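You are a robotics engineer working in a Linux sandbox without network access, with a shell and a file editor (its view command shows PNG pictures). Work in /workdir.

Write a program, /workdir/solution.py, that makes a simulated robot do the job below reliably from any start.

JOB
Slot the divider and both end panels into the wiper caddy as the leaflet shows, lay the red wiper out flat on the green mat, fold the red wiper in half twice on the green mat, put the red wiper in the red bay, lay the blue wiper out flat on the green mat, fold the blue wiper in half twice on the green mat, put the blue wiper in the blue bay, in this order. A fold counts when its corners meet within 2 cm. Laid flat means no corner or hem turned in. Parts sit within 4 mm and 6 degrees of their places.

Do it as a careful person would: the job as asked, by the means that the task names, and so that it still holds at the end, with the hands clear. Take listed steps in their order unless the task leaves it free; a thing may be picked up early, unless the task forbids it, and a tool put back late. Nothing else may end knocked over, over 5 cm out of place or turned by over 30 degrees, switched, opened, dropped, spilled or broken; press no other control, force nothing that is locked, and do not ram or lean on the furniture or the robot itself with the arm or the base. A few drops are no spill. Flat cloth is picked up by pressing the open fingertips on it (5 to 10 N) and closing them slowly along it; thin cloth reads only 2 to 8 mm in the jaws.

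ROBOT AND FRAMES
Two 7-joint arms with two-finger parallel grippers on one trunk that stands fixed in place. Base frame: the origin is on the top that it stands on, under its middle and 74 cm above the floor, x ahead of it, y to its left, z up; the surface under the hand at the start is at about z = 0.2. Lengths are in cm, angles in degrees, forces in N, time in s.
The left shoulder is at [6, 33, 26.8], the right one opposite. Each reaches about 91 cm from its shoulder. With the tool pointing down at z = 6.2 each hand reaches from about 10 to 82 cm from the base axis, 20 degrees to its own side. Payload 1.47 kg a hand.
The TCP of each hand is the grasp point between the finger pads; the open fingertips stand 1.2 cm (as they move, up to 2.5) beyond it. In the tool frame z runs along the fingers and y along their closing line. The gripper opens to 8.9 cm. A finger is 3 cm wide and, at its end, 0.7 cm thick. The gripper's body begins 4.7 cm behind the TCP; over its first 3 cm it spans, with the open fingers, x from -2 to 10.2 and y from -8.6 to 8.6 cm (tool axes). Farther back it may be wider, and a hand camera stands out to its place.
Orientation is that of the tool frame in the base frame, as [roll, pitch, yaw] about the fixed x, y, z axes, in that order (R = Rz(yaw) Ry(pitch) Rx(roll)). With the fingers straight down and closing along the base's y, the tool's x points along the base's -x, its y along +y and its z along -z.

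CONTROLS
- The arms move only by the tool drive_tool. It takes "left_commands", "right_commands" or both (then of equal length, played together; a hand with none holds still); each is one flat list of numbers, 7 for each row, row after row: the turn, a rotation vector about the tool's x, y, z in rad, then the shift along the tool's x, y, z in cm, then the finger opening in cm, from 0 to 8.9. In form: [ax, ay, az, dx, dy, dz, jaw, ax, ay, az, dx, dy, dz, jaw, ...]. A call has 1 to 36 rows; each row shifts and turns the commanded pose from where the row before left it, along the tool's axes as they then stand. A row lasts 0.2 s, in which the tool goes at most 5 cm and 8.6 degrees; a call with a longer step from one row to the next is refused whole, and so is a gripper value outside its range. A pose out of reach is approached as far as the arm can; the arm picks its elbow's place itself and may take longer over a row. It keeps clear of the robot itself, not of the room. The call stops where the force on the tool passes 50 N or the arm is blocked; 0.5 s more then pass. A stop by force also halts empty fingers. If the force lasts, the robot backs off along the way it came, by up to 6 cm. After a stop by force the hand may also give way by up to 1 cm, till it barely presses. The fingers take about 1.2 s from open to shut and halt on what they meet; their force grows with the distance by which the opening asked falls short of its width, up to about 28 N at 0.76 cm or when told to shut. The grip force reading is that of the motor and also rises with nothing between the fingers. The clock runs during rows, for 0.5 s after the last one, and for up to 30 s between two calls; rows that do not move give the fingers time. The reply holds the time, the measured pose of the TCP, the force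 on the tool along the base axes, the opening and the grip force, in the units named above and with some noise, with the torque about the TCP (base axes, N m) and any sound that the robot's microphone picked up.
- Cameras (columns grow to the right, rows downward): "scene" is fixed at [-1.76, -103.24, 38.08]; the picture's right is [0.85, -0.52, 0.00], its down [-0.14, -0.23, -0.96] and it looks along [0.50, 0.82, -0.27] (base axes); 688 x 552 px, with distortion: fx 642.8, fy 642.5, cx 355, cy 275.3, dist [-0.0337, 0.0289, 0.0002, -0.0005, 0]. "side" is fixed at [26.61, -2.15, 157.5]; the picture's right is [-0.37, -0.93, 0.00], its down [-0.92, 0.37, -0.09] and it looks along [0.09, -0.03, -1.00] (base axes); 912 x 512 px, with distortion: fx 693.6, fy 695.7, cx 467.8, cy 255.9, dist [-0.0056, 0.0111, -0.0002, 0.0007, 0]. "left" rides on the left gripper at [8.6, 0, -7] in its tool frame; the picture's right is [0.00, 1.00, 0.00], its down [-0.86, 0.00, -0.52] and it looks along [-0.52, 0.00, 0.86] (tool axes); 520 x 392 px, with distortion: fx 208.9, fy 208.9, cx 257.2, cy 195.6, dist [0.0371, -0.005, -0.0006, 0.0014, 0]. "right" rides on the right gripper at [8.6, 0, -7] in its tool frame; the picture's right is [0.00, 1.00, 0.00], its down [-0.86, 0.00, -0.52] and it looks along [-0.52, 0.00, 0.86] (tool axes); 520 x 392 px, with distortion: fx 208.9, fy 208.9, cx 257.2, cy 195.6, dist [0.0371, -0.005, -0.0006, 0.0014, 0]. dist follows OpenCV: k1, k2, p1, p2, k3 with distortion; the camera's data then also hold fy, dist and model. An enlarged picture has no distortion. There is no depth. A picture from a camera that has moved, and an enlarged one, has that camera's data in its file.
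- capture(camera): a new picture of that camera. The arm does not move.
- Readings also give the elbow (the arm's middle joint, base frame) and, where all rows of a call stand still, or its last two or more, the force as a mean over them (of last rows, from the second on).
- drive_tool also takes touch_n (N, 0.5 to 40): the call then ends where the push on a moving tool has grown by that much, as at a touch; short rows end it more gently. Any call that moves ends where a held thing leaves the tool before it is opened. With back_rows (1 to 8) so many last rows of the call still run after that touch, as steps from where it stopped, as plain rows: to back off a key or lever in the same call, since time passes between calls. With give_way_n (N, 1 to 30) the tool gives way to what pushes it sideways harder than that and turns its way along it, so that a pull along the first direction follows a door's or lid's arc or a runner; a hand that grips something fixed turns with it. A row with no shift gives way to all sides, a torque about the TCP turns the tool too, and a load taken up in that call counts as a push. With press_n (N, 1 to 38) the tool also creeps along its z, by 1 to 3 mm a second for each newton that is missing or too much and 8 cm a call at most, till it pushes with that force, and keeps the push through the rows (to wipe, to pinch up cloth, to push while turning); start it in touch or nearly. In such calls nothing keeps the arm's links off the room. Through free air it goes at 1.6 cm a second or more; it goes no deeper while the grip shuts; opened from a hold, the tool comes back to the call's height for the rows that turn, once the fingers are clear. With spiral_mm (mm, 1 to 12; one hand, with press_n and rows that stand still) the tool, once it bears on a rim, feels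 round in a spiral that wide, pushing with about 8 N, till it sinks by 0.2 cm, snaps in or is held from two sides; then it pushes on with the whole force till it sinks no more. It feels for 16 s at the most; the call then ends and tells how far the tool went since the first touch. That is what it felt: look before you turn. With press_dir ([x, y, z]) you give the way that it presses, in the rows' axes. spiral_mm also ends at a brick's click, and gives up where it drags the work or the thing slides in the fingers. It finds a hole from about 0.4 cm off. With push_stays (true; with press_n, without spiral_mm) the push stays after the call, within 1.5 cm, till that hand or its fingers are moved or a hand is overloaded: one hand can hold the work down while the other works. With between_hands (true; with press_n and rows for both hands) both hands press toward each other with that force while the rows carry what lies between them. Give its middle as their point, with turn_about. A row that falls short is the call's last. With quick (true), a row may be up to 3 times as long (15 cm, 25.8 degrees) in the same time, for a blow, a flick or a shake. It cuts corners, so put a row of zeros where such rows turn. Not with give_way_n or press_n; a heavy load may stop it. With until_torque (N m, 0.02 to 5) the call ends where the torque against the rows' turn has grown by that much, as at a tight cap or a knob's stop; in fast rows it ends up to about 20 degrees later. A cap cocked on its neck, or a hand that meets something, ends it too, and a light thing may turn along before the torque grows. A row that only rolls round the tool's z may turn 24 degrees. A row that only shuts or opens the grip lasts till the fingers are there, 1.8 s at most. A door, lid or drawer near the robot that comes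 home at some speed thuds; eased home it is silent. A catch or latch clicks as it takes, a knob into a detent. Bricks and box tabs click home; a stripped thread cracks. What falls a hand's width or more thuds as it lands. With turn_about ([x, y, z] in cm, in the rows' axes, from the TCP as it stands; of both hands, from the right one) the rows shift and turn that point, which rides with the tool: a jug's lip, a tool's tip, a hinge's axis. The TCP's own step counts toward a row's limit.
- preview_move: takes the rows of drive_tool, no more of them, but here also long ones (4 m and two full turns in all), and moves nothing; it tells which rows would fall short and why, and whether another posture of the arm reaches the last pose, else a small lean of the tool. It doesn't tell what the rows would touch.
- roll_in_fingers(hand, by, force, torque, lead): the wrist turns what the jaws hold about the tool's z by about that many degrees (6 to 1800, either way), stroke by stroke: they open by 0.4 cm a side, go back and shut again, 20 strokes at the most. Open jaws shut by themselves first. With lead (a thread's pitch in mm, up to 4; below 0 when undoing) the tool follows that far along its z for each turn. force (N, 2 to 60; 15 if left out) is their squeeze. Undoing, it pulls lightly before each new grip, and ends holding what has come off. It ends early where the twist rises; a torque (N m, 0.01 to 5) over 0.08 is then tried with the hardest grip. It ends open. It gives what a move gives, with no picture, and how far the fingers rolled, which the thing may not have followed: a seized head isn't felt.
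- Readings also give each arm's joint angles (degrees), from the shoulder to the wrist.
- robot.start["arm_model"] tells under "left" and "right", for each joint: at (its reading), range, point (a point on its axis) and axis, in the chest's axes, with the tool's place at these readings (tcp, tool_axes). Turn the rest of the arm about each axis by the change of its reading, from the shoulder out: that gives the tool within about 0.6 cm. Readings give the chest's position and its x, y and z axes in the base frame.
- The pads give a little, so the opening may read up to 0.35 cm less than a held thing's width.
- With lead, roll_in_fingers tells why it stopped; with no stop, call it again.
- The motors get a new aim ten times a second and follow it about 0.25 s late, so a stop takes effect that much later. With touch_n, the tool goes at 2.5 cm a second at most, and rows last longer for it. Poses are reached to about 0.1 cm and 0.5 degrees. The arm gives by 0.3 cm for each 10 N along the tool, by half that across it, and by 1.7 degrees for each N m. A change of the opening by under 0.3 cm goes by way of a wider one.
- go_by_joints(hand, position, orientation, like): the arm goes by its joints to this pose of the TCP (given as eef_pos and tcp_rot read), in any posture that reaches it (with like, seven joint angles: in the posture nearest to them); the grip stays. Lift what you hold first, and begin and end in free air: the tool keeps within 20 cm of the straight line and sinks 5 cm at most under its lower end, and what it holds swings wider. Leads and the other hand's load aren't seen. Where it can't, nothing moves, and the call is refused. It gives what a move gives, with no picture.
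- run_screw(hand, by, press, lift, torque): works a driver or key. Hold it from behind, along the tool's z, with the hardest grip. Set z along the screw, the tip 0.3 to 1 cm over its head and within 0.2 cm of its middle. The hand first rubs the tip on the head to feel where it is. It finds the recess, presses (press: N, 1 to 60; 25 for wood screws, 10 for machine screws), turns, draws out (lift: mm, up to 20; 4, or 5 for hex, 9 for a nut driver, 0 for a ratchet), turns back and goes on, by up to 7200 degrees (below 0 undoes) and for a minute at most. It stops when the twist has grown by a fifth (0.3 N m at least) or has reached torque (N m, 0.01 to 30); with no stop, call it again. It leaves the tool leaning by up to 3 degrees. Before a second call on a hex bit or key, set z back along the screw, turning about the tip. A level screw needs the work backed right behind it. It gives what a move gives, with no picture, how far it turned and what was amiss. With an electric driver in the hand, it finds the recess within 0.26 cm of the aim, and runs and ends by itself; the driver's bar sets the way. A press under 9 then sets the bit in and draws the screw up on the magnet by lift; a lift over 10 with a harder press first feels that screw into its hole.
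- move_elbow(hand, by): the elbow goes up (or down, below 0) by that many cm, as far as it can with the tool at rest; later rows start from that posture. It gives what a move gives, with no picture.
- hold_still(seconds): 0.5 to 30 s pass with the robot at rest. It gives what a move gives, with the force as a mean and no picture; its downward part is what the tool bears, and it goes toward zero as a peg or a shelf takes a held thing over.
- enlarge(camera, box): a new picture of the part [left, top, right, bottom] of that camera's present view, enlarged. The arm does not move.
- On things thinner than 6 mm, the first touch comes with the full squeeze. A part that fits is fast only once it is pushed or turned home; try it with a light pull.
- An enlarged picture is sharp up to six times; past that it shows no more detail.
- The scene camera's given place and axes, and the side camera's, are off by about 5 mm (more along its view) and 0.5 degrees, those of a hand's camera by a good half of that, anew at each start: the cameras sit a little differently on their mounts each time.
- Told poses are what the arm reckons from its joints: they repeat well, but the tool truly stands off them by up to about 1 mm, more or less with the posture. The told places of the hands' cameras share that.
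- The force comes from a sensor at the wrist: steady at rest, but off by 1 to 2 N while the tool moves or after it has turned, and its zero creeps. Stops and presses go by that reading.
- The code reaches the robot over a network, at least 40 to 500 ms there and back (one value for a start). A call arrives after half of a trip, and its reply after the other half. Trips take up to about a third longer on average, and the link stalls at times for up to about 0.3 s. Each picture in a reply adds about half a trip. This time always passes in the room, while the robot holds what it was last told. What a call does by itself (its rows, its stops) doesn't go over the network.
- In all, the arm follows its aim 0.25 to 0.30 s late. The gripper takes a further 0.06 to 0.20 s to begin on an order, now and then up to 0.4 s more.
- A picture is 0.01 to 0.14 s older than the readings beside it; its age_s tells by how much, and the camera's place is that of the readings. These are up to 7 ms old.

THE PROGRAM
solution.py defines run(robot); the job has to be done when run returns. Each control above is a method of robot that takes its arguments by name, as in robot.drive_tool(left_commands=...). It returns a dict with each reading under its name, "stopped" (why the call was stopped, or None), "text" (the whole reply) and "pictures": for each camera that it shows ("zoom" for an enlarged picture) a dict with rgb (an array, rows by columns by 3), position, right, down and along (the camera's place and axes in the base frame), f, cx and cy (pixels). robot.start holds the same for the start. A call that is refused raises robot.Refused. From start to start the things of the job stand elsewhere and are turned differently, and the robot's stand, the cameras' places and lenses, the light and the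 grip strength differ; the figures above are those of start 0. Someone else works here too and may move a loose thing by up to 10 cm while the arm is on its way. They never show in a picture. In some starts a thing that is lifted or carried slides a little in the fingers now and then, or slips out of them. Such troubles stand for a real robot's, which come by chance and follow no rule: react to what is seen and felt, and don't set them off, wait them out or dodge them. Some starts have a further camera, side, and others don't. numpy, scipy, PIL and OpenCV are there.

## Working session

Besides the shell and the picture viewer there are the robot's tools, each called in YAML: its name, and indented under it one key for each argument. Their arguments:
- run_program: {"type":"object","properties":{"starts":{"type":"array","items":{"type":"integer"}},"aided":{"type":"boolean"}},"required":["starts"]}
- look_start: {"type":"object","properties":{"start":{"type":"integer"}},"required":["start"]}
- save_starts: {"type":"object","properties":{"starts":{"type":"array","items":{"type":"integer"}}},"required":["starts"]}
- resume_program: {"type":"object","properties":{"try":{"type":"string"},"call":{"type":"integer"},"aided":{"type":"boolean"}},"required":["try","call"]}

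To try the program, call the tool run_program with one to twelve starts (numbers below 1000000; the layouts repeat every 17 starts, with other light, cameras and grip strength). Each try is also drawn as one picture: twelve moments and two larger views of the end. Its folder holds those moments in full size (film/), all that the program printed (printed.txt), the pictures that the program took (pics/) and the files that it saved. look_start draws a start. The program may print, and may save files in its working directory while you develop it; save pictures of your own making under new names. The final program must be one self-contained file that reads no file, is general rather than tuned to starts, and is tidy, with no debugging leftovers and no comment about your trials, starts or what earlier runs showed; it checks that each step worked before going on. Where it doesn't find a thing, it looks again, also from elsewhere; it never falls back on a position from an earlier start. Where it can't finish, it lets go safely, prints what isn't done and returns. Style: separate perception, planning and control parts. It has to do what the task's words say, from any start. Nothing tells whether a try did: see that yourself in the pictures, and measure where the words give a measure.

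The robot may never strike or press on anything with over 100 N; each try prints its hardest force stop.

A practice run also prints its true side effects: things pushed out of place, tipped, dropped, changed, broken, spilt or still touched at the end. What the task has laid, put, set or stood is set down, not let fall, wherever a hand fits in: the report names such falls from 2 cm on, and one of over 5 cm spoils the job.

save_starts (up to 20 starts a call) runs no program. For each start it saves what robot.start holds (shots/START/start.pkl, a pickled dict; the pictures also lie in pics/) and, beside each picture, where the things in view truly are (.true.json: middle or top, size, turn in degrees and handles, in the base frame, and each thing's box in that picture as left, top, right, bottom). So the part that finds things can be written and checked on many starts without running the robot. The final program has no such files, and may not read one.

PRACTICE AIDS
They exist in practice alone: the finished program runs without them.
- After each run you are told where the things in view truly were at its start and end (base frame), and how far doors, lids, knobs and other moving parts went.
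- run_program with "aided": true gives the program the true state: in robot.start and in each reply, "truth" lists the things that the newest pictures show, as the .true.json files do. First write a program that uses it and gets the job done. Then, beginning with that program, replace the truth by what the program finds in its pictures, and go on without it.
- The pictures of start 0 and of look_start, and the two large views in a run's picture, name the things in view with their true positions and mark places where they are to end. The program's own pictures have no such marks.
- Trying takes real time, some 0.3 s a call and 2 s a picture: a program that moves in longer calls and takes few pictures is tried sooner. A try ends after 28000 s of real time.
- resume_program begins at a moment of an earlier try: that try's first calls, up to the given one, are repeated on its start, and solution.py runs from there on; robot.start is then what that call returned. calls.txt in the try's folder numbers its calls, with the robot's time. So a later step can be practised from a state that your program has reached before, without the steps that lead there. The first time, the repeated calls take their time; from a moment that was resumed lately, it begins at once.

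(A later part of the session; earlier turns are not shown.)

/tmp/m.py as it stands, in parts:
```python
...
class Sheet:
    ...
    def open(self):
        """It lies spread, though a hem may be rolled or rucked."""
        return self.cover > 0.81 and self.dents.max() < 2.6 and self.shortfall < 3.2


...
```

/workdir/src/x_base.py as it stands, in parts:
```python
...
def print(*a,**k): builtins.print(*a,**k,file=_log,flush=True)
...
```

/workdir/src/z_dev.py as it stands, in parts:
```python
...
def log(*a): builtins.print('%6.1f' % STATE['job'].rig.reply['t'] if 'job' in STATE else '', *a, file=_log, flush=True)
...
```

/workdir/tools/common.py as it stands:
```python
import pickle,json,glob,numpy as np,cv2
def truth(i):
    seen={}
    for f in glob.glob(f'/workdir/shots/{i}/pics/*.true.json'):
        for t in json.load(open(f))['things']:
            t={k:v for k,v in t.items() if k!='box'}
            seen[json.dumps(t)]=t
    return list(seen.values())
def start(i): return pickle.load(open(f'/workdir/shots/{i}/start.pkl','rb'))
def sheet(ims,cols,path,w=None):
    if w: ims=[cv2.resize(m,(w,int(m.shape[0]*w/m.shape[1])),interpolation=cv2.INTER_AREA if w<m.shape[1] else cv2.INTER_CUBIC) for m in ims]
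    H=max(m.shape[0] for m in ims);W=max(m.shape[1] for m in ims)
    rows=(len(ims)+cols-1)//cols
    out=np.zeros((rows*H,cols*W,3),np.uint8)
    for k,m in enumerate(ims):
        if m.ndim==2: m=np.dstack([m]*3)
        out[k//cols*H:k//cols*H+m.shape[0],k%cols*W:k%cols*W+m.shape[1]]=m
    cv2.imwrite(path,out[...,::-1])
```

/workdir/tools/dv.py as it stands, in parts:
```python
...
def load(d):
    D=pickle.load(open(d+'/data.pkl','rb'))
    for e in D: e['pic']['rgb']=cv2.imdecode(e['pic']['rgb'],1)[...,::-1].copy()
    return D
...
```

```bash
cd /workdir; cat tools/seq.py | head -30; grep -h -B2 -A1 "force on the tool\|passed 50\|overload" runs/031_*/log.txt | cut -c1-210 | head -24; echo; grep -h -A1 "see_wiper" runs/031_*/log.txt | grep -A1 "cover \(0.9[89]\|1.0\).* fault 1.[2-9]" | cut -c1-260 | head -18
```

```text
import sys,re,glob
# seq.py prefix starts...: compact sequence of the cloth work
for st in sys.argv[2:]:
    L=open(f'/workdir/runs/{sys.argv[1]}_start{st}/log.txt').read().split('\n'); out=[]; on=False; pend=None; tr=None
    for i,l in enumerate(L):
        t=l[:6].strip()
        if '> flatten' in l: on=True
        if 'VARIANT' in l: on=True; out.append(f"\n  [{t[:-2]} {' '.join(l.split()[2:])}]")
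        if not on: continue
        if k:=re.search(r'see_wiper #(\d+) . cover ([\d.]+) fault ([\d.]+)',l): out.append(f"#{k[1]}:{k[2][1:4] if k[2][0]=='0' else '1.0'}"+(f"/f{k[3]}" if float(k[2])>.8 else '')); tr=None
        elif k:=re.search(r'pair (\w) at .* off \[(.*?)\]',l): pend=f"{k[1]}({k[2].replace(', ',',')})"; out.append('?')
        elif 'hang turn' in l and pend: out[len(out)-1-out[::-1].index('?')]=pend; pend=None
        elif '> lay_from_tip' in l: out.append('K'); pend=None
        elif 'stroke True' in l: out.append('S')
        elif 'stroke False' in l: out.append('s?')
        elif k:=re.search(r'> (fold_once|fold_again|stow|unstow|flatten)',l): out.append({'fold_once':'F1','fold_again':'F2','stow':'STOW','unstow':'UNSTOW','flatten':f'\n    {t[:-2]}|'}[k[1]]); pend=None
        elif k:=re.search(r'stack(\d) spread ([\d.]+).*GAPS \[(.*)\]',l):
            g=k[3].split(', '); out.append(f"{k[2]}"+(f"<{g[1] if k[1]=='1' else g[5]}>" if 'stack' in L[i-1] else ''))
        elif k:=re.search(r'RESULT bay.*GAPS \[(.*?)\]',l): out.append(f"BAY<{k[1].split(', ')[5]}>")
        elif (k:=re.search(r'TROUBLE in \w+ (.*)',l)) and k[1]!=tr: tr=k[1]; out.append('!'+re.sub(r'the |stopped in row \d+ ','',k[1])[:26].replace(' ','_'))
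        elif 'end; real' in l: out.append(f'END {t[:-2]}')
    print('==',st,' '.join(out))
1083.5       joints l [31.9, -16.3, 22.8, 113.9, 6.5, 81.2, 141.3] 2.5s
1086.0   choose_fold frame [22.7, -1.5] -0 {'left': (0.0, 147), 'right': (0.0, 133)}
1092.7       ! stopped in row 9 (right hand): the force on the tool passed its limit at 50 N (the readings are from after the stop); the commanded pose is now the measured one
1105.1   TROUBLE in fold_once stopped in row 9 (right hand): the force on the tool passed its limit at 50 N (the readings are from after the stop); the commanded pose is now the measured one
1105.1 > let_go
--
1124.6   pair H at [[32.0, -22.4], [38.0, -3.2]] off [3.9, 3.8] w [4.2, 4.2] lays 1
1126.2       joints l [48.0, -10.2, 6.4, 109.6, 1.2, 80.6, 128.5] 4.1s
1141.2       ! stopped in row 2 (right hand): the force on the tool passed its limit at 50 N (the readings are from after the stop); the commanded pose is now the measured one
1142.7   TROUBLE in empty_handed stopped in row 2 (right hand): the force on the tool passed its limit at 50 N (the readings are from after the stop); the commanded pose is now the measured one
1142.7 > let_go
--
 636.8   choose_fold frame [34.1, 12.0] -90 {'left': (12.0, -136), 'right': (12.0, 52)}
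 647.8       ! stopped in row 6 (right hand): the held thing left the tool; the commanded pose is now the measured one
 649.6       ! stopped in row 8 (left hand): the force on the tool passed its limit at 62 N (the readings are from after the stop); the commanded pose is now the measured one
 651.8   TROUBLE in fold_again stopped in row 8 (left hand): the force on the tool passed its limit at 62 N (the readings are from after the stop); the commanded pose is now the measured one
 651.8 > let_go
--
 782.0       joints l [-41.3, -27.9, 1.9, 124.8, 0.7, 83.1, 12.8] 2.5s
 784.5       joints r [33.3, -30.4, 1.0, 126.7, 0.5, 83.8, 29.1] 2.9s
 795.1       ! stopped in row 5 (right hand): the force on the tool passed its limit at 50 N (the readings are from after the stop); the commanded pose is now the measured one
 798.5 > let_go

 602.5   see_wiper #36 r cover 0.999 fault 1.7 dent [0.2, 0.1, 0.2, 1.7] ruck [0.0, 0.0, 0.01, 0.0] size [26.4, 27.6] mat 0.96
         TRUE [[20.3, -15.6, 1.1], [21.6, 10.0, 2.2], [47.0, 12.5, 0.3], [47.6, -14.7, 0.4]] open 0.99 top 2.2 sides [25.7, 25.6, 27.2, 27.3] max 38.8
--
 618.6   see_wiper #38 r cover 1.001 fault 1.4 dent [0.2, 0.3, 0.4, 1.4] ruck [0.0, 0.01, 0.01, 0.0] size [26.7, 27.5] mat 1.00
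         TRUE [[23.4, -15.5, 1.2], [24.8, 9.9, 2.2], [50.1, 12.7, 0.3], [50.6, -14.9, 0.3]] open 0.99 top 2.2 sides [25.5, 25.5, 27.6, 27.2] max 38.8
--
 661.3   see_wiper #42 r cover 0.995 fault 1.2 dent [0.2, 0.3, 0.2, 1.2] ruck [0.0, 0.01, 0.01, 0.0] size [26.8, 27.6] mat 1.00
         TRUE [[21.3, -15.0, 1.1], [23.0, 10.9, 2.1], [49.0, 12.4, 0.3], [48.4, -15.1, 0.3]] open 0.98 top 2.1 sides [26.0, 26.1, 27.5, 27.1] max 39.0
--
 468.3   see_wiper #28 l cover 0.999 fault 1.4 dent [0.4, 0.4, 0.2, 1.4] ruck [0.0, 0.01, 0.02, 0.0] size [26.6, 27.5] mat 0.98
         TRUE [[20.1, 1.4, 0.8], [47.4, 1.8, 0.3], [47.6, 29.1, 0.3], [21.6, 27.8, 0.3]] open 1.0 top 1.0 sides [27.3, 27.3, 26.0, 26.4] max 39.0
--
 493.5   see_wiper #30 l cover 0.999 fault 1.4 dent [0.5, 0.5, 0.3, 1.4] ruck [0.0, 0.0, 0.01, 0.0] size [26.5, 27.4] mat 0.90
         TRUE [[18.0, 1.6, 0.5], [45.2, 1.9, 0.3], [45.6, 29.1, 0.3], [19.3, 28.1, 0.1]] open 1.0 top 1.0 sides [27.2, 27.2, 26.3, 26.5] max 39.0
--
 512.1   see_wiper #32 l cover 0.993 fault 1.5 dent [0.4, 1.5, 1.0, 0.6] ruck [0.0, 0.01, 0.01, 0.0] size [27.4, 26.9] mat 0.96
         TRUE [[19.7, 1.9, 0.7], [47.2, 2.0, 0.3], [47.7, 29.2, 0.3], [20.6, 29.0, 0.1]] open 0.99 top 1.5 sides [27.5, 27.2, 27.1, 27.1] max 39.1
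--
```

```bash
cd /workdir; sed -n 60,190p src/c_things.py; cat tools/mock.py | head -60
```

```text
    @property
    def top(self):
        return self.floor + PANEL_HEIGHT[self.kind]

    def ridge(self):
        """Points along its upper edge."""
        return lift(self.frame.out([[u, 0.0] for u in np.linspace(-PANEL_HALF, PANEL_HALF, 25)]), self.top)

    def distance(self, other):
        return norm(self.ridge()[:, None, :2] - other.ridge()[:, :2]).min()


def panel_edges(kind):
    """Points on a panel's edges, with the edges' directions and numbers, in the panel's own frame."""
    (a, b), height, sole = FOOT_HALF, PANEL_HEIGHT[kind], 0.25
    lines = [((-a, b, sole), (a, b, sole), 20), ((-a, -b, sole), (a, -b, sole), 20),
             ((-8.3, 0, height), (8.3, 0, height), 20),
             ((a, -b, sole), (a, b, sole), 6), ((-a, -b, sole), (-a, b, sole), 6),
             ((PANEL_HALF, 0, 0.8), (PANEL_HALF, 0, height - 0.6), 6),
             ((-PANEL_HALF, 0, 0.8), (-PANEL_HALF, 0, height - 0.6), 6)]
    points, directions, numbers = [], [], []
    for k, (start, end, count) in enumerate(lines):
        start, end = np.array(start, float), np.array(end, float)
        points += [start + (end - start) * (i + 0.5) / count for i in range(count)]
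        directions += [unit(end - start)] * count
        numbers += [k] * count
    return np.array(points), np.array(directions), np.array(numbers)


class EdgeMap:
    """How strongly a picture changes across each direction."""

    def __init__(self, view, blur):
        self.view = view
        image = np.log(cv2.GaussianBlur(view.rgb, (0, 0), 0.7) + 25)
        image = np.dstack([image.mean(-1), 2.0 * (image[..., 1] - (image[..., 0] + image[..., 2]) / 2)])
        gx, gy = (cv2.Sobel(image, cv2.CV_32F, *order, scale=0.125) for order in ((1, 0), (0, 1)))
        xx, xy, yy = (gx * gx).sum(-1), (gx * gy).sum(-1), (gy * gy).sum(-1)
        weight = 1 / (xx + yy + 0.04 ** 2)
        self.field = cv2.GaussianBlur(np.dstack([(yy - xx) * weight, -2 * xy * weight]), (0, 0), blur)

    def support(self, points, directions):
        """From -1 to 1: whether the picture has an edge at these points that runs in these directions."""
        pixels = self.view.project(points)
        d = unit(self.view.project(points + 0.3 * directions) - pixels)
        f = self.view.sample(self.field, pixels)
        return f[..., 0] * (d[..., 0] ** 2 - d[..., 1] ** 2) + f[..., 1] * 2 * d[..., 0] * d[..., 1]


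def panel_scores(maps, kind, places, floor):
    """How well a panel at each [x, y, angle] explains the pictures' edges."""
    local, local_directions, numbers = panel_edges(kind)
    u = along(places[:, 2])[:, None]

    def turned(v):
        return lift(v[:, :1] * u + v[:, 1:2] * across(u), v[:, 2])

    points, directions = turned(local) + lift(places[:, None, :2], floor), turned(local_directions)
    member = np.float32(numbers[:, None] == np.arange(7))
    total, count = 0.0, 0.0
    for edges in maps:
        view = edges.view
        side = ((view.eye[:2] - places[:, :2]) * across(u[:, 0])).sum(-1)[:, None]
        hidden = ((side * local[:, 1] < 0)
                  & (np.abs(side) * PANEL_HEIGHT[kind] > np.abs(local[:, 1]) * (view.eye[2] - PANEL_HEIGHT[kind])))
        weight = view.shows(points) & ~hidden
        total = total + (edges.support(points, directions) * weight) @ member
        count = count + np.float32(weight) @ member
    edge = total / (count + 0.15 * member.sum(0))
    foot = (total[:, 0] + total[:, 1]) / (count[:, 0] + count[:, 1] + 6)
    long_edges = np.minimum(foot, edge[:, 2]) + (foot + edge[:, 2]) / 2
    return (long_edges + 0.8 * edge[:, 3:5].mean(1) + 0.4 * edge[:, 5:].mean(1)) / 3.2


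def refine_panel(maps, kind, place, floor, reach):
    """The best fitting place near a guess, by a search that narrows."""
    steps = np.array(list(itertools.product((-1, -0.5, 0, 0.5, 1), repeat=3)))
    for scale in reach:
        u = along(place[2])
        shift = steps[:, :1] * 1.5 * u + steps[:, 1:2] * 0.7 * across(u)
        places = place + scale * np.concatenate([shift, steps[:, 2:] * 5], 1)
        scores = panel_scores(maps, kind, places, floor)
        place = places[scores.argmax()]
    return Panel(kind, Frame(place[:2], place[2]), floor, float(scores.max()))


def measure_panel(view, panel):
    """A panel's exact place from a close picture, given roughly where it is."""
    for blur, reach in ((2.0, (0.7,)), (0.8, (0.35, 0.15, 0.06))):
        place = np.append(panel.frame.origin, panel.frame.angle)
        panel = refine_panel([EdgeMap(view, blur)], panel.kind, place, panel.floor, reach)
    return panel


def panel_guesses(view, kind, floor):
    """Places of a panel of which a straight stretch in the picture would be the top or a foot's edge."""
    grey = np.uint8(np.clip(100 * np.log(view.rgb[..., [0, 2]].mean(-1) / 25 + 1), 0, 255))
    segments = cv2.createLineSegmentDetector().detect(grey)[0]
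    guesses = [np.zeros((0, 3))]
    if segments is not None:
        for z, offsets in ((floor + PANEL_HEIGHT[kind], (0.0,)), (floor + 0.25, (-FOOT_HALF[1], FOOT_HALF[1]))):
            for a, b in view.ground(segments.reshape(-1, 2), z).reshape(-1, 2, 2):
                length, u = norm(b - a), unit(b - a)
                if 5 < length < 20:
                    slack = max(0.5, PANEL_HALF - length / 2)
                    for shift, offset in itertools.product(np.linspace(-slack, slack, 1 + 2 * int(slack + 0.5)), offsets):
                        guesses.append([[*((a + b) / 2 + shift * u + offset * across(u)), heading(u)]])
    return np.concatenate(guesses)


def find_panels(views, allowed):
    """The standing panels in the pictures, best first; `allowed` tells where one may stand."""
    coarse, fine = [EdgeMap(view, 1.3) for view in views], [EdgeMap(view, 0.7) for view in views]
    found = []
    for kind in PANEL_HEIGHT:
        places = np.concatenate([panel_guesses(view, kind, MAT_TOP) for view in views])
        places = places[allowed(places[:, :2])]
        scores = panel_scores(coarse, kind, places, MAT_TOP) if len(places) else np.zeros(0)
        for _ in range(min(8, len(places))):
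            best = places[scores.argmax()]
            offset = Frame(best[:2], best[2]).into(places[:, :2])
            scores[(np.abs(offset) < [4, 0.7]).all(1) & (np.abs(wrap(places[:, 2] - best[2], 180)) < 8)] = -9
            panel = refine_panel(coarse, kind, best, MAT_TOP, (1.0,))
            found.append(refine_panel(fine, kind, np.append(panel.frame.origin, panel.frame.angle), MAT_TOP, (0.5, 0.2)))
    kept = []
    for panel in sorted(found, key=lambda p: -p.score):
        spine = panel.frame.out([[u, 0] for u in range(-7, 8)])
        if panel.score > 0.3 and not any((np.abs(k.frame.into(spine)) < [8.0, 2.3]).all(1).any() for k in kept):
            kept.append(panel)
    return kept
import sys,os,importlib.util; sys.path.insert(0,'/workdir/tools')
from common import *
from scipy.spatial.transform import Rotation as R
os.makedirs('/tmp/mock',exist_ok=True); os.chdir('/tmp/mock')
spec=importlib.util.spec_from_file_location('sol','/workdir/solution.py'); S=importlib.util.module_from_spec(spec); sys.modules['sol']=S; spec.loader.exec_module(S)
class Mock:
    class Refused(Exception): pass
    def __init__(s,i):
        s.start=start(i); s.T=truth(i); s.t=0; s.p={h:np.array(s.start[h+'_eef_pos']) for h in S.HANDS}; s.R={h:R.from_euler('xyz',s.start[h+'_tcp_rot'],degrees=True) for h in S.HANDS}
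        s.j={h:8.9 for h in S.HANDS}; s.stage={'red':0,'blue':0}; s.cad=np.array(s.get('wiper caddy')[0]['centre'][:2]); s.cloth={}; s.held=None
        for c in s.stage: m=np.array(s.get(c+' wiper')[0]['centre'][:2]); s.cloth[c]=m+np.array([[8,-9],[8,-2],[5,5],[-2,9],[-7,2],[-4,-6],[1,-9]])
    def get(s,n): return [t for t in s.T if t['name']==n]
    def reply(s,stop=None):
        r={'t':s.t,'stopped':stop,'text':'t: ','pictures':{}}
        for h in S.HANDS: r.update({h+'_eef_pos':s.p[h].tolist(),h+'_tcp_rot':s.R[h].as_euler('xyz',degrees=True).tolist(),h+'_opening':max(s.j[h],.22),h+'_force':[0,0,0],h+'_moment':[0,0,0],h+'_grip_force':1,h+'_joint angles':[0,0,0,0,0,0,float(S.wrap(S.SIDE[h]*(S.pose_from(s.p[h],s.R[h],np.zeros(7))[3]-S.azimuth(h,s.p[h]))-180))]})
        return r
    def drive_tool(s,**k):
        for h in S.HANDS:
            if h+'_commands' in k:
                rows=np.reshape(k[h+'_commands'],(-1,7)); assert 1<=len(rows)<=36; q=3 if k.get('quick') else 1
                for r in rows:
                    assert np.linalg.norm(r[3:6])<=5*q and np.degrees(np.linalg.norm(r[:3]))<=8.6*q,r
                    s.p[h]=s.p[h]+s.R[h].apply(r[3:6]); s.R[h]=s.R[h]*R.from_rotvec(r[:3])
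                    if s.j[h]>0 and r[6]==0 and s.p[h][2]>4: s.held=min([t for t in s.T if t['name'].startswith('caddy ')],key=lambda t:np.linalg.norm(t['centre'][:2]-s.p[h][:2]))
                    if s.held and s.j[h]==0 and r[6]>0: (s.held.update(centre=[s.p[h][0],s.cad[1],3],yaw=90,foot_top_z=[.6,0]) if abs(s.p[h][1]-s.cad[1])<9 else s.held.update(centre=[s.p[h][0],s.p[h][1],3],yaw=float(S.heading(s.R[h].apply([1,0,0]))))); s.held=None
                    s.j[h]=r[6]
        s.t+=.2*len(rows)+.6; return s.reply()
    def go_by_joints(s,hand,position,orientation,like):
        s.p[hand]=np.array(position); s.R[hand]=R.from_euler('xyz',orientation,degrees=True); s.t+=4; return s.reply()
    def preview_move(s,**k): return {'text':'every row is in reach'}
    def pic(s,h,f,cx,cy):
        ax=s.R[h].apply([[0,1,0],[-.857,0,-.515],[-.515,0,.857]]); o=s.p[h]+s.R[h].apply([8.6,0,-7]); im=np.full((392,520,3),110,np.uint8)
        def poly(P,z,col):
            P=np.array(P,float); P=P if P.shape[1]==3 else S.lift(P,z); P=np.concatenate([np.linspace(a,b,20) for a,b in zip(P,np.roll(P,-1,0))]); c=(P-o)@ax.T; c[:,2]=np.maximum(c[:,2],1)
            cv2.fillPoly(im,[np.int32(np.clip(c[:,:2]/c[:,2:]*f+[cx,cy],-9000,9000)*16)],col,cv2.LINE_AA,4)
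        Q=np.array([[-1,-1],[1,-1],[1,1],[-1,1]]); poly(s.cad+[5.8,22]+Q*[25.8,32.5],.2,(55,90,60)); poly(s.cad+Q*[19.5,9.3],.6,(125,125,125))
        poly(s.cad+[-8.9,0]+Q*[5.5,6.5],.6,(170,60,50)); poly(s.cad+[8.9,0]+Q*[5.5,6.5],.6,(55,90,150))
        L=s.get('wiper caddy leaflet')[0]; F=S.Frame(np.array(L['centre'][:2]),L['yaw']%180-90); poly(S.lift(F.out(Q*[9.6,21]),[.2,20,20,.2]),0,(200,190,170))
        for t in s.T:
            if t['name'].startswith('caddy '):
                F=S.Frame(np.array(t['centre'][:2]),t['yaw']); z=t['foot_top_z'][0]; H=t['size'][2]; poly(F.out(Q*[7.5,1.4]),z+.25,(190,190,190)); poly(S.lift(F.out(Q*[8.9,0]),[z,z,z+H,z+H]),0,(90,90,90)); poly(F.out(Q*[8.9,.15]),z+H,(230,230,230))
        for c,col in (('red',(170,60,55)),('blue',(55,90,150))): poly(s.cloth[c],.45,col)
        return dict(rgb=im,position=o,right=ax[0],down=ax[1],along=ax[2],f=f,cx=cx,cy=cy)
    def tr(s): return [dict(name=c+' wiper',own_corners=np.c_[s.corn.get(c,s.cloth[c][:4] if len(s.cloth[c])>3 else s.cloth[c][[0,1,2,2]]),[.3,.5,.7,.9]].tolist(),lies_open=True,top_z=1) for c in s.cloth]
    corn={}
    def capture(s,camera): return {'truth':s.tr(),'pictures':{camera:s.pic(camera,209,257,196)}}
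    def enlarge(s,camera,box):
        if camera=='scene': camera='left'
        k=520/(box[2]-box[0]); return {'truth':s.tr(),'pictures':{'zoom':s.pic(camera,209*k,(257-box[0])*k,(196-box[1])*k)}}
M=Mock(int(sys.argv[1])); Q=np.array([[-1,-1],[1,-1],[1,1],[-1,1.]])
def hook(name,fn,before=False):
    if not hasattr(S.Job,name): return
    f=getattr(S.Job,name)
    def g(self,*a,**k):
        if before: fn(self,a,None)
        r=f(self,*a,**k)
        if not before: fn(self,a,r)
        return r
    setattr(S.Job,name,g)
def setc(c,P): M.cloth[c]=P; M.last=c; M.corn.pop(c,None)
```

```bash
cd /workdir; grep -l "602.5   see_wiper\|468.3   see_wiper" runs/031_*/log.txt; python tools/seq.py 031 $(grep -l "602.5   see_wiper\|468.3   see_wiper" runs/031_*/log.txt | sed 's/.*start//; s/\/.*//') | cut -c1-420; python - <<'E'
import re,glob,numpy as np
rows=[]
for f in glob.glob('/workdir/runs/03[01]_*/log.txt')+glob.glob('/workdir/runs/029_*/log.txt'):
    L=open(f).read().split('\n')
    for i,l in enumerate(L):
        if '> fold_once' in l:
            for j in range(i,max(0,i-6),-1):
                k=re.search(r'cover ([\d.]+) fault ([\d.]+)',L[j])
                if k:
                    t=re.search(r'open ([\d.]+) top ([\d.]+) sides \[(.*?)\]',L[j+1])
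                    if t: rows.append((float(k[2]),float(k[1]),float(t[1]),float(t[2]),min(map(float,t[3].split(',')))))
                    break
R=np.array(sorted(rows)); print(len(R)); print('fault',R[:,0].tolist()); print('open',R[:,2].tolist()); print('top',R[:,3].tolist()); print('minside',R[:,4].tolist())
E
sed -n 60,100p tools/mock.py
```

```text
runs/031_start0/log.txt
runs/031_start2/log.txt
== 0 
  [196 red long] 
    196| #17:.23 K #19:.45 D(3.3,1.1) #21:.38 H(6.3,2.4) #23:.50 H(2.5,9.3) #25:.58 K #27:.40 D(1.8,3.7) #29:.48 H(3.1,3.5) #32:.74 H(3.8,3.8) #34:.86/f2.9 S #36:.99/f1.7 S #38:1.0/f1.4 S #40:1.0/f1.0 S #42:.99/f1.2 F1 #46:.45 0.7 1.9<2.4> S #48:.44 0.5 4.1<3.0> !corners_of_fold_do_not_mee 
    731| #50:.44 H(7.8,8.1) #52:.55 H(3.3,4.8) #56:.43 H(3.3,3.2) #58:.19 K #60:.32 D(3.3,2.0) #62:.41 ? H(1.8,3.4) #64:.88/f3.3 H(3.7,3.1) #66:.85/f3.1 S #69:1.0/f0.8 F1 !(right_hand):_force_on_too 
    1110| #71:.95/f2.1 S #73:1.0/f0.7 F1 #77:.50 3.8 2.2<2.8> !corners_of_fold_do_not_mee 
    1194| #79:.50 H(8.3,8.7) END 1236
== 2 
  [207 red long] 
    207| #18:.22 K #20:.44 D(3.4,2.9) #22:.39 H(2.7,3.2) #24:.87/f2.9 H(3.4,3.3) #26:.89/f2.4 !(left_hand):_arm_was_block #28:.99/f1.4 S #30:.99/f1.4 S #32:.99/f1.5 S #34:1.0/f0.7 S #36:.99/f0.9 F1 #40:.44 0.1 4.1<2.3> !corners_of_fold_do_not_mee 
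    612| #42:.44 H(8.0,7.8) #45:.47 H(4.4,3.1) #47:.88/f2.6 S #49:.98/f1.1 S #51:1.0/f0.6 F1 #55:.46 0.1 1.3<2.3> S #57:.46 0.1 0.5<1.9> F2 #63:.24 3.6 2.5<3.7> !corners_of_fold_do_not_mee 
    874| #65:.24 K #68:.22 K #71:.39 D(8.3,2.2) #73:.33 ? H(2.4,1.4) #76:.43 H(3.9,3.1) #78:.46 H(2.7,2.5) #80:.90/f2.9 S #82:.94/f2.7 S #84:.94/f1.4 S #86:.98/f1.0 F1 !hands_do_not_reach_end_of_ 
    1259| #88:.98/f1.2 s? s? s? s? H(3.3,3.4) #90:.95/f0.9 S #92:.96/f0.9 S END 1345
22
fault [0.3, 0.3, 0.4, 0.4, 0.4, 0.5, 0.5, 0.6, 0.6, 0.6, 0.7, 0.7, 0.7, 0.7, 0.8, 0.8, 0.9, 0.9, 0.9, 0.9, 1.0, 1.2]
open [1.0, 1.0, 1.0, 1.0, 1.0, 1.0, 1.0, 1.0, 0.99, 1.0, 1.0, 0.98, 0.99, 1.0, 0.98, 0.99, 0.99, 0.98, 1.0, 1.0, 0.99, 0.98]
top [1.2, 1.2, 1.1, 0.8, 0.8, 0.9, 0.9, 1.1, 1.7, 1.3, 1.2, 1.8, 1.3, 1.3, 1.2, 1.4, 1.4, 1.1, 1.1, 2.2, 1.4, 2.1]
minside [27.1, 27.4, 27.1, 27.5, 27.4, 26.9, 27.3, 26.8, 26.6, 26.9, 26.6, 26.2, 26.2, 27.2, 26.4, 26.9, 26.6, 26.7, 26.3, 25.7, 26.4, 26.0]
def setc(c,P): M.cloth[c]=P; M.last=c; M.corn.pop(c,None)
sp=lambda j:j.table.spot()[0]
hook('lay_from_tip',lambda j,a,r:setc(a[0],j.table.mat.frame.out([[15,0],[8.5,-25],[15,-37],[21.5,-25]])))
def spr(j,a,r):
    if not r: return
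    n=M.stage[a[0]]; M.stage[a[0]]+=1
    setc(a[0],sp(j).out([[[-9,0],[9,-18],[9,18]],Q*[12.5,13.75]+[-4,0] if a[0]=='red' else Q*[13.75,12.6]][min(n,1)]))
hook('lay_from_pair',spr)
def sl(j,a,r):
    if r: setc(a[0],j.table.sighted[a[0]]+Q*13.75)
hook('slide',sl)
hook('landed_corners',lambda j,a,r:setc(a[0],a[2].out((Q+[1,0])*[7,a[3]/2])),True)
hook('double_over',lambda j,a,r:setc(a[0],r[0].out((Q+[1,0])*[6.9,a[3]/2]-[float(os.environ.get('OV',0)),0])))
hook('stow',lambda j,a,r:setc(a[0],j.table.bay(a[0]).out(Q*(7 if not os.environ.get('BAD') else 8.8))))
hook('unstow',lambda j,a,r:setc(a[0],sp(j).out(Q*7)))
hook('stroke',lambda j,a,r:r and S.STATE['stage']==1 and M.last not in M.corn and setc(M.last,M.cloth[M.last]+np.mean([d for p,d in a[0]],0)))
if hasattr(S,'flip'):
    _f=S.flip
    def flip(job,colour,options,*a):
        end=_f(job,colour,options,*a); st=S.STATE['stage']; w=13.75 if st==1 else 6.9; root=a[0]
        setc(colour,end.out((Q-[1,0])*[6.9,w]+[root,0])); M.corn[colour]=end.out([[root,w],[root,-w],[root+.2,w],[root+.2,-w]] if st==1 else [[root,w]]*4); return end
    S.flip=flip
if hasattr(S,'experiment'):
    M.cloth['red']=np.array([37.1,-1.7])+Q*[6.9 if os.environ.get('STRIP')=='1' else 13.75,6.9 if os.environ.get('STRIP')=='2' else 13.75]; M.last='red'
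if hasattr(S,'mid_fold'):
    _g=S.mid_fold
    def mid_fold(job,*a,**k):
        f=_g(job,*a,**k); w=13.75 if S.STATE['stage']==1 else 6.9; setc(S.STATE['colour'],f.out(Q*[6.9,w]+[10,0])); return f
    S.mid_fold=mid_fold
S.run(M); print(open('log.txt').read())
```

```bash
cd /workdir; cp -r src old/src_038; sed -n 48,60p src/c_things.py; grep -n "def \|^class " src/b_view.py; cat tools/common.py | head -20; python - <<'E'
import pickle
D=pickle.load(open('/workdir/runs/031_start5/data.pkl','rb'))
for d in D[10:24]:
    T=d['truth']; T=T['things'] if isinstance(T,dict) else T
    print(d['n'],d['tag'],round(d['t']),[(t['name'][6:9],t['centre'],t['yaw'],t['tilt']) for t in T if t['name'].startswith('caddy ') and t['tilt']>30])
E
grep -n "170\.[0-9]\|17[1-9]\.[0-9]" runs/031_start5/calls.txt | head -8 | cut -c1-100
```

```text
    frame = Frame(crossing(near, left), caddy.angle + wrap(heading(near[1]) - 90 - caddy.angle, 180))
    return Mat(frame, (frame.into(far[0]), far[1] @ frame.axes.T))


# ---------------------------------------------------------------- perception: panels

@dataclass
class Panel:
    kind: str
    frame: Frame
    floor: float = MAT_TOP
    score: float = 0.0

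5:class View:
8:    def __init__(self, picture, hand=None, error=None):
16:    def correct(self, error):
22:    def project(self, points):
33:    def rays(self, pixels):
39:    def hit(self, rays, z):
43:    def ground(self, pixels, z):
46:    def sample(self, image, pixels):
53:    def shows(self, points, margin=2):
63:    def box_round(self, outline, margin=14):
70:    def tint(self, colour):
79:def is_usable(picture):
84:def blobs(mask, least):
89:def area_of(outline):
93:def step_offsets(profiles, offsets):
108:def label_sightings(view, colour):
119:def find_caddy(view):
130:def follow_caddy(view, caddy, colour):
143:def label_edges(view, caddy, reach, colours):
164:def fit_caddy(views, caddy, colours=tuple(BAY_AT), hands=()):
168:    def apply(x):
175:    def misfit(x, edges):
import pickle,json,glob,numpy as np,cv2
def truth(i):
    seen={}
    for f in glob.glob(f'/workdir/shots/{i}/pics/*.true.json'):
        for t in json.load(open(f))['things']:
            t={k:v for k,v in t.items() if k!='box'}
            seen[json.dumps(t)]=t
    return list(seen.values())
def start(i): return pickle.load(open(f'/workdir/shots/{i}/start.pkl','rb'))
def sheet(ims,cols,path,w=None):
    if w: ims=[cv2.resize(m,(w,int(m.shape[0]*w/m.shape[1])),interpolation=cv2.INTER_AREA if w<m.shape[1] else cv2.INTER_CUBIC) for m in ims]
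    H=max(m.shape[0] for m in ims);W=max(m.shape[1] for m in ims)
    rows=(len(ims)+cols-1)//cols
    out=np.zeros((rows*H,cols*W,3),np.uint8)
    for k,m in enumerate(ims):
        if m.ndim==2: m=np.dstack([m]*3)
        out[k//cols*H:k//cols*H+m.shape[0],k%cols*W:k%cols*W+m.shape[1]]=m
    cv2.imwrite(path,out[...,::-1])
11 is_seated 138 []
12 look_over_mat 143 []
13 look_over_mat 149 []
14 inspect 155 []
15 is_seated 176 [('end', [22.7, -10.6, 0.9], 96.0, 100), ('end', [32.7, -11.0, 2.5], -62.0, 78)]
16 look_over_mat 181 [('end', [22.7, -10.6, 0.9], 96.0, 100), ('end', [32.7, -11.0, 2.5], -62.0, 78)]
17 look_over_mat 187 [('end', [22.7, -10.6, 0.9], 96.0, 100), ('end', [32.7, -11.0, 2.5], -62.0, 78)]
18 look_over_mat 196 [('end', [22.7, -10.6, 0.9], 96.0, 100), ('end', [32.7, -11.0, 2.5], -62.0, 78)]
19 look_over_mat 204 [('end', [22.7, -10.6, 0.9], 96.0, 100), ('end', [32.7, -11.0, 2.5], -62.0, 78)]
20 look_over_mat 213 [('end', [22.7, -10.6, 0.9], 96.0, 100), ('end', [32.7, -11.0, 2.5], -62.0, 78)]
21 look_over_mat 221 [('end', [22.7, -10.6, 0.9], 96.0, 100), ('end', [32.7, -11.0, 2.5], -62.0, 78)]
22 look_over_mat 229 [('end', [22.7, -10.6, 0.9], 96.0, 100), ('end', [32.7, -11.0, 2.5], -62.0, 78)]
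23 look_over_mat 237 [('end', [22.7, -10.6, 0.9], 96.0, 100), ('end', [32.7, -11.0, 2.5], -62.0, 78)]
24 is_seated 243 [('end', [22.7, -10.6, 0.9], 96.0, 100), ('end', [32.7, -11.0, 2.5], -62.0, 78)]
105:105 170.6 s drive_tool
106:106 173.3 s drive_tool
107:107 173.6 s preview_move
108:108 175.5 s drive_tool
109:109 176.5 s drive_tool
110:110 176.7 s enlarge
111:111 177.3 s preview_move
112:112 179.6 s drive_tool
```

```bash
cd /workdir; python tools/dv.py 2 520 /workdir/runs/031_start5:16-17; sed -n 154,172p <(cat runs/031_start5/calls.txt) >/dev/null; grep -A12 "154.\|155." runs/031_start5/log.txt | sed -n 1,12p | cut -c1-200
```

```text
2
 154.6   inspect #14 right 0.63 err [-0.07, -0.13] -0.2 yaw -244
 156.6       joints r [33.2, -29.1, 2.1, 125.7, 0.8, 83.2, 100.3] 2.6s
 167.8       ! stopped in row 11 (right hand): the held thing left the tool; the commanded pose is now the measured one
 170.6   TROUBLE in slot_panel stopped in row 11 (right hand): the held thing left the tool; the commanded pose is now the measured one
 170.6   TROUBLE in insert stopped in row 11 (right hand): the held thing left the tool; the commanded pose is now the measured one
 170.6 > let_go
 176.5   is_seated #15 False score 0.08 off [0.44, -0.57] 4.2 caddy [41.52, -30.93] 0.0 TRUE ([41.5, -31.0, 3.0], -90.0) ([32.7, -11.0, 2.5], -62.0, 78)
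 176.5 > insert end panel 17.8
 182.1       joints r [46.8, -7.7, 6.3, 107.0, 0.9, 80.6, 59.4] 2.5s
 187.4   look_over_mat [21.3, 23.5] 0.0 room 15.7 spot [37.0, 0.9] [('divider', 0.38, [30.9, -15.2])]
 190.3       joints r [61.8, -16.8, -1.4, 115.8, -0.4, 80.9, -39.5] 2.9s
 197.6       joints r [47.2, -37.1, 2.0, 131.1, 1.2, 85.9, 70.1] 3.0s
```

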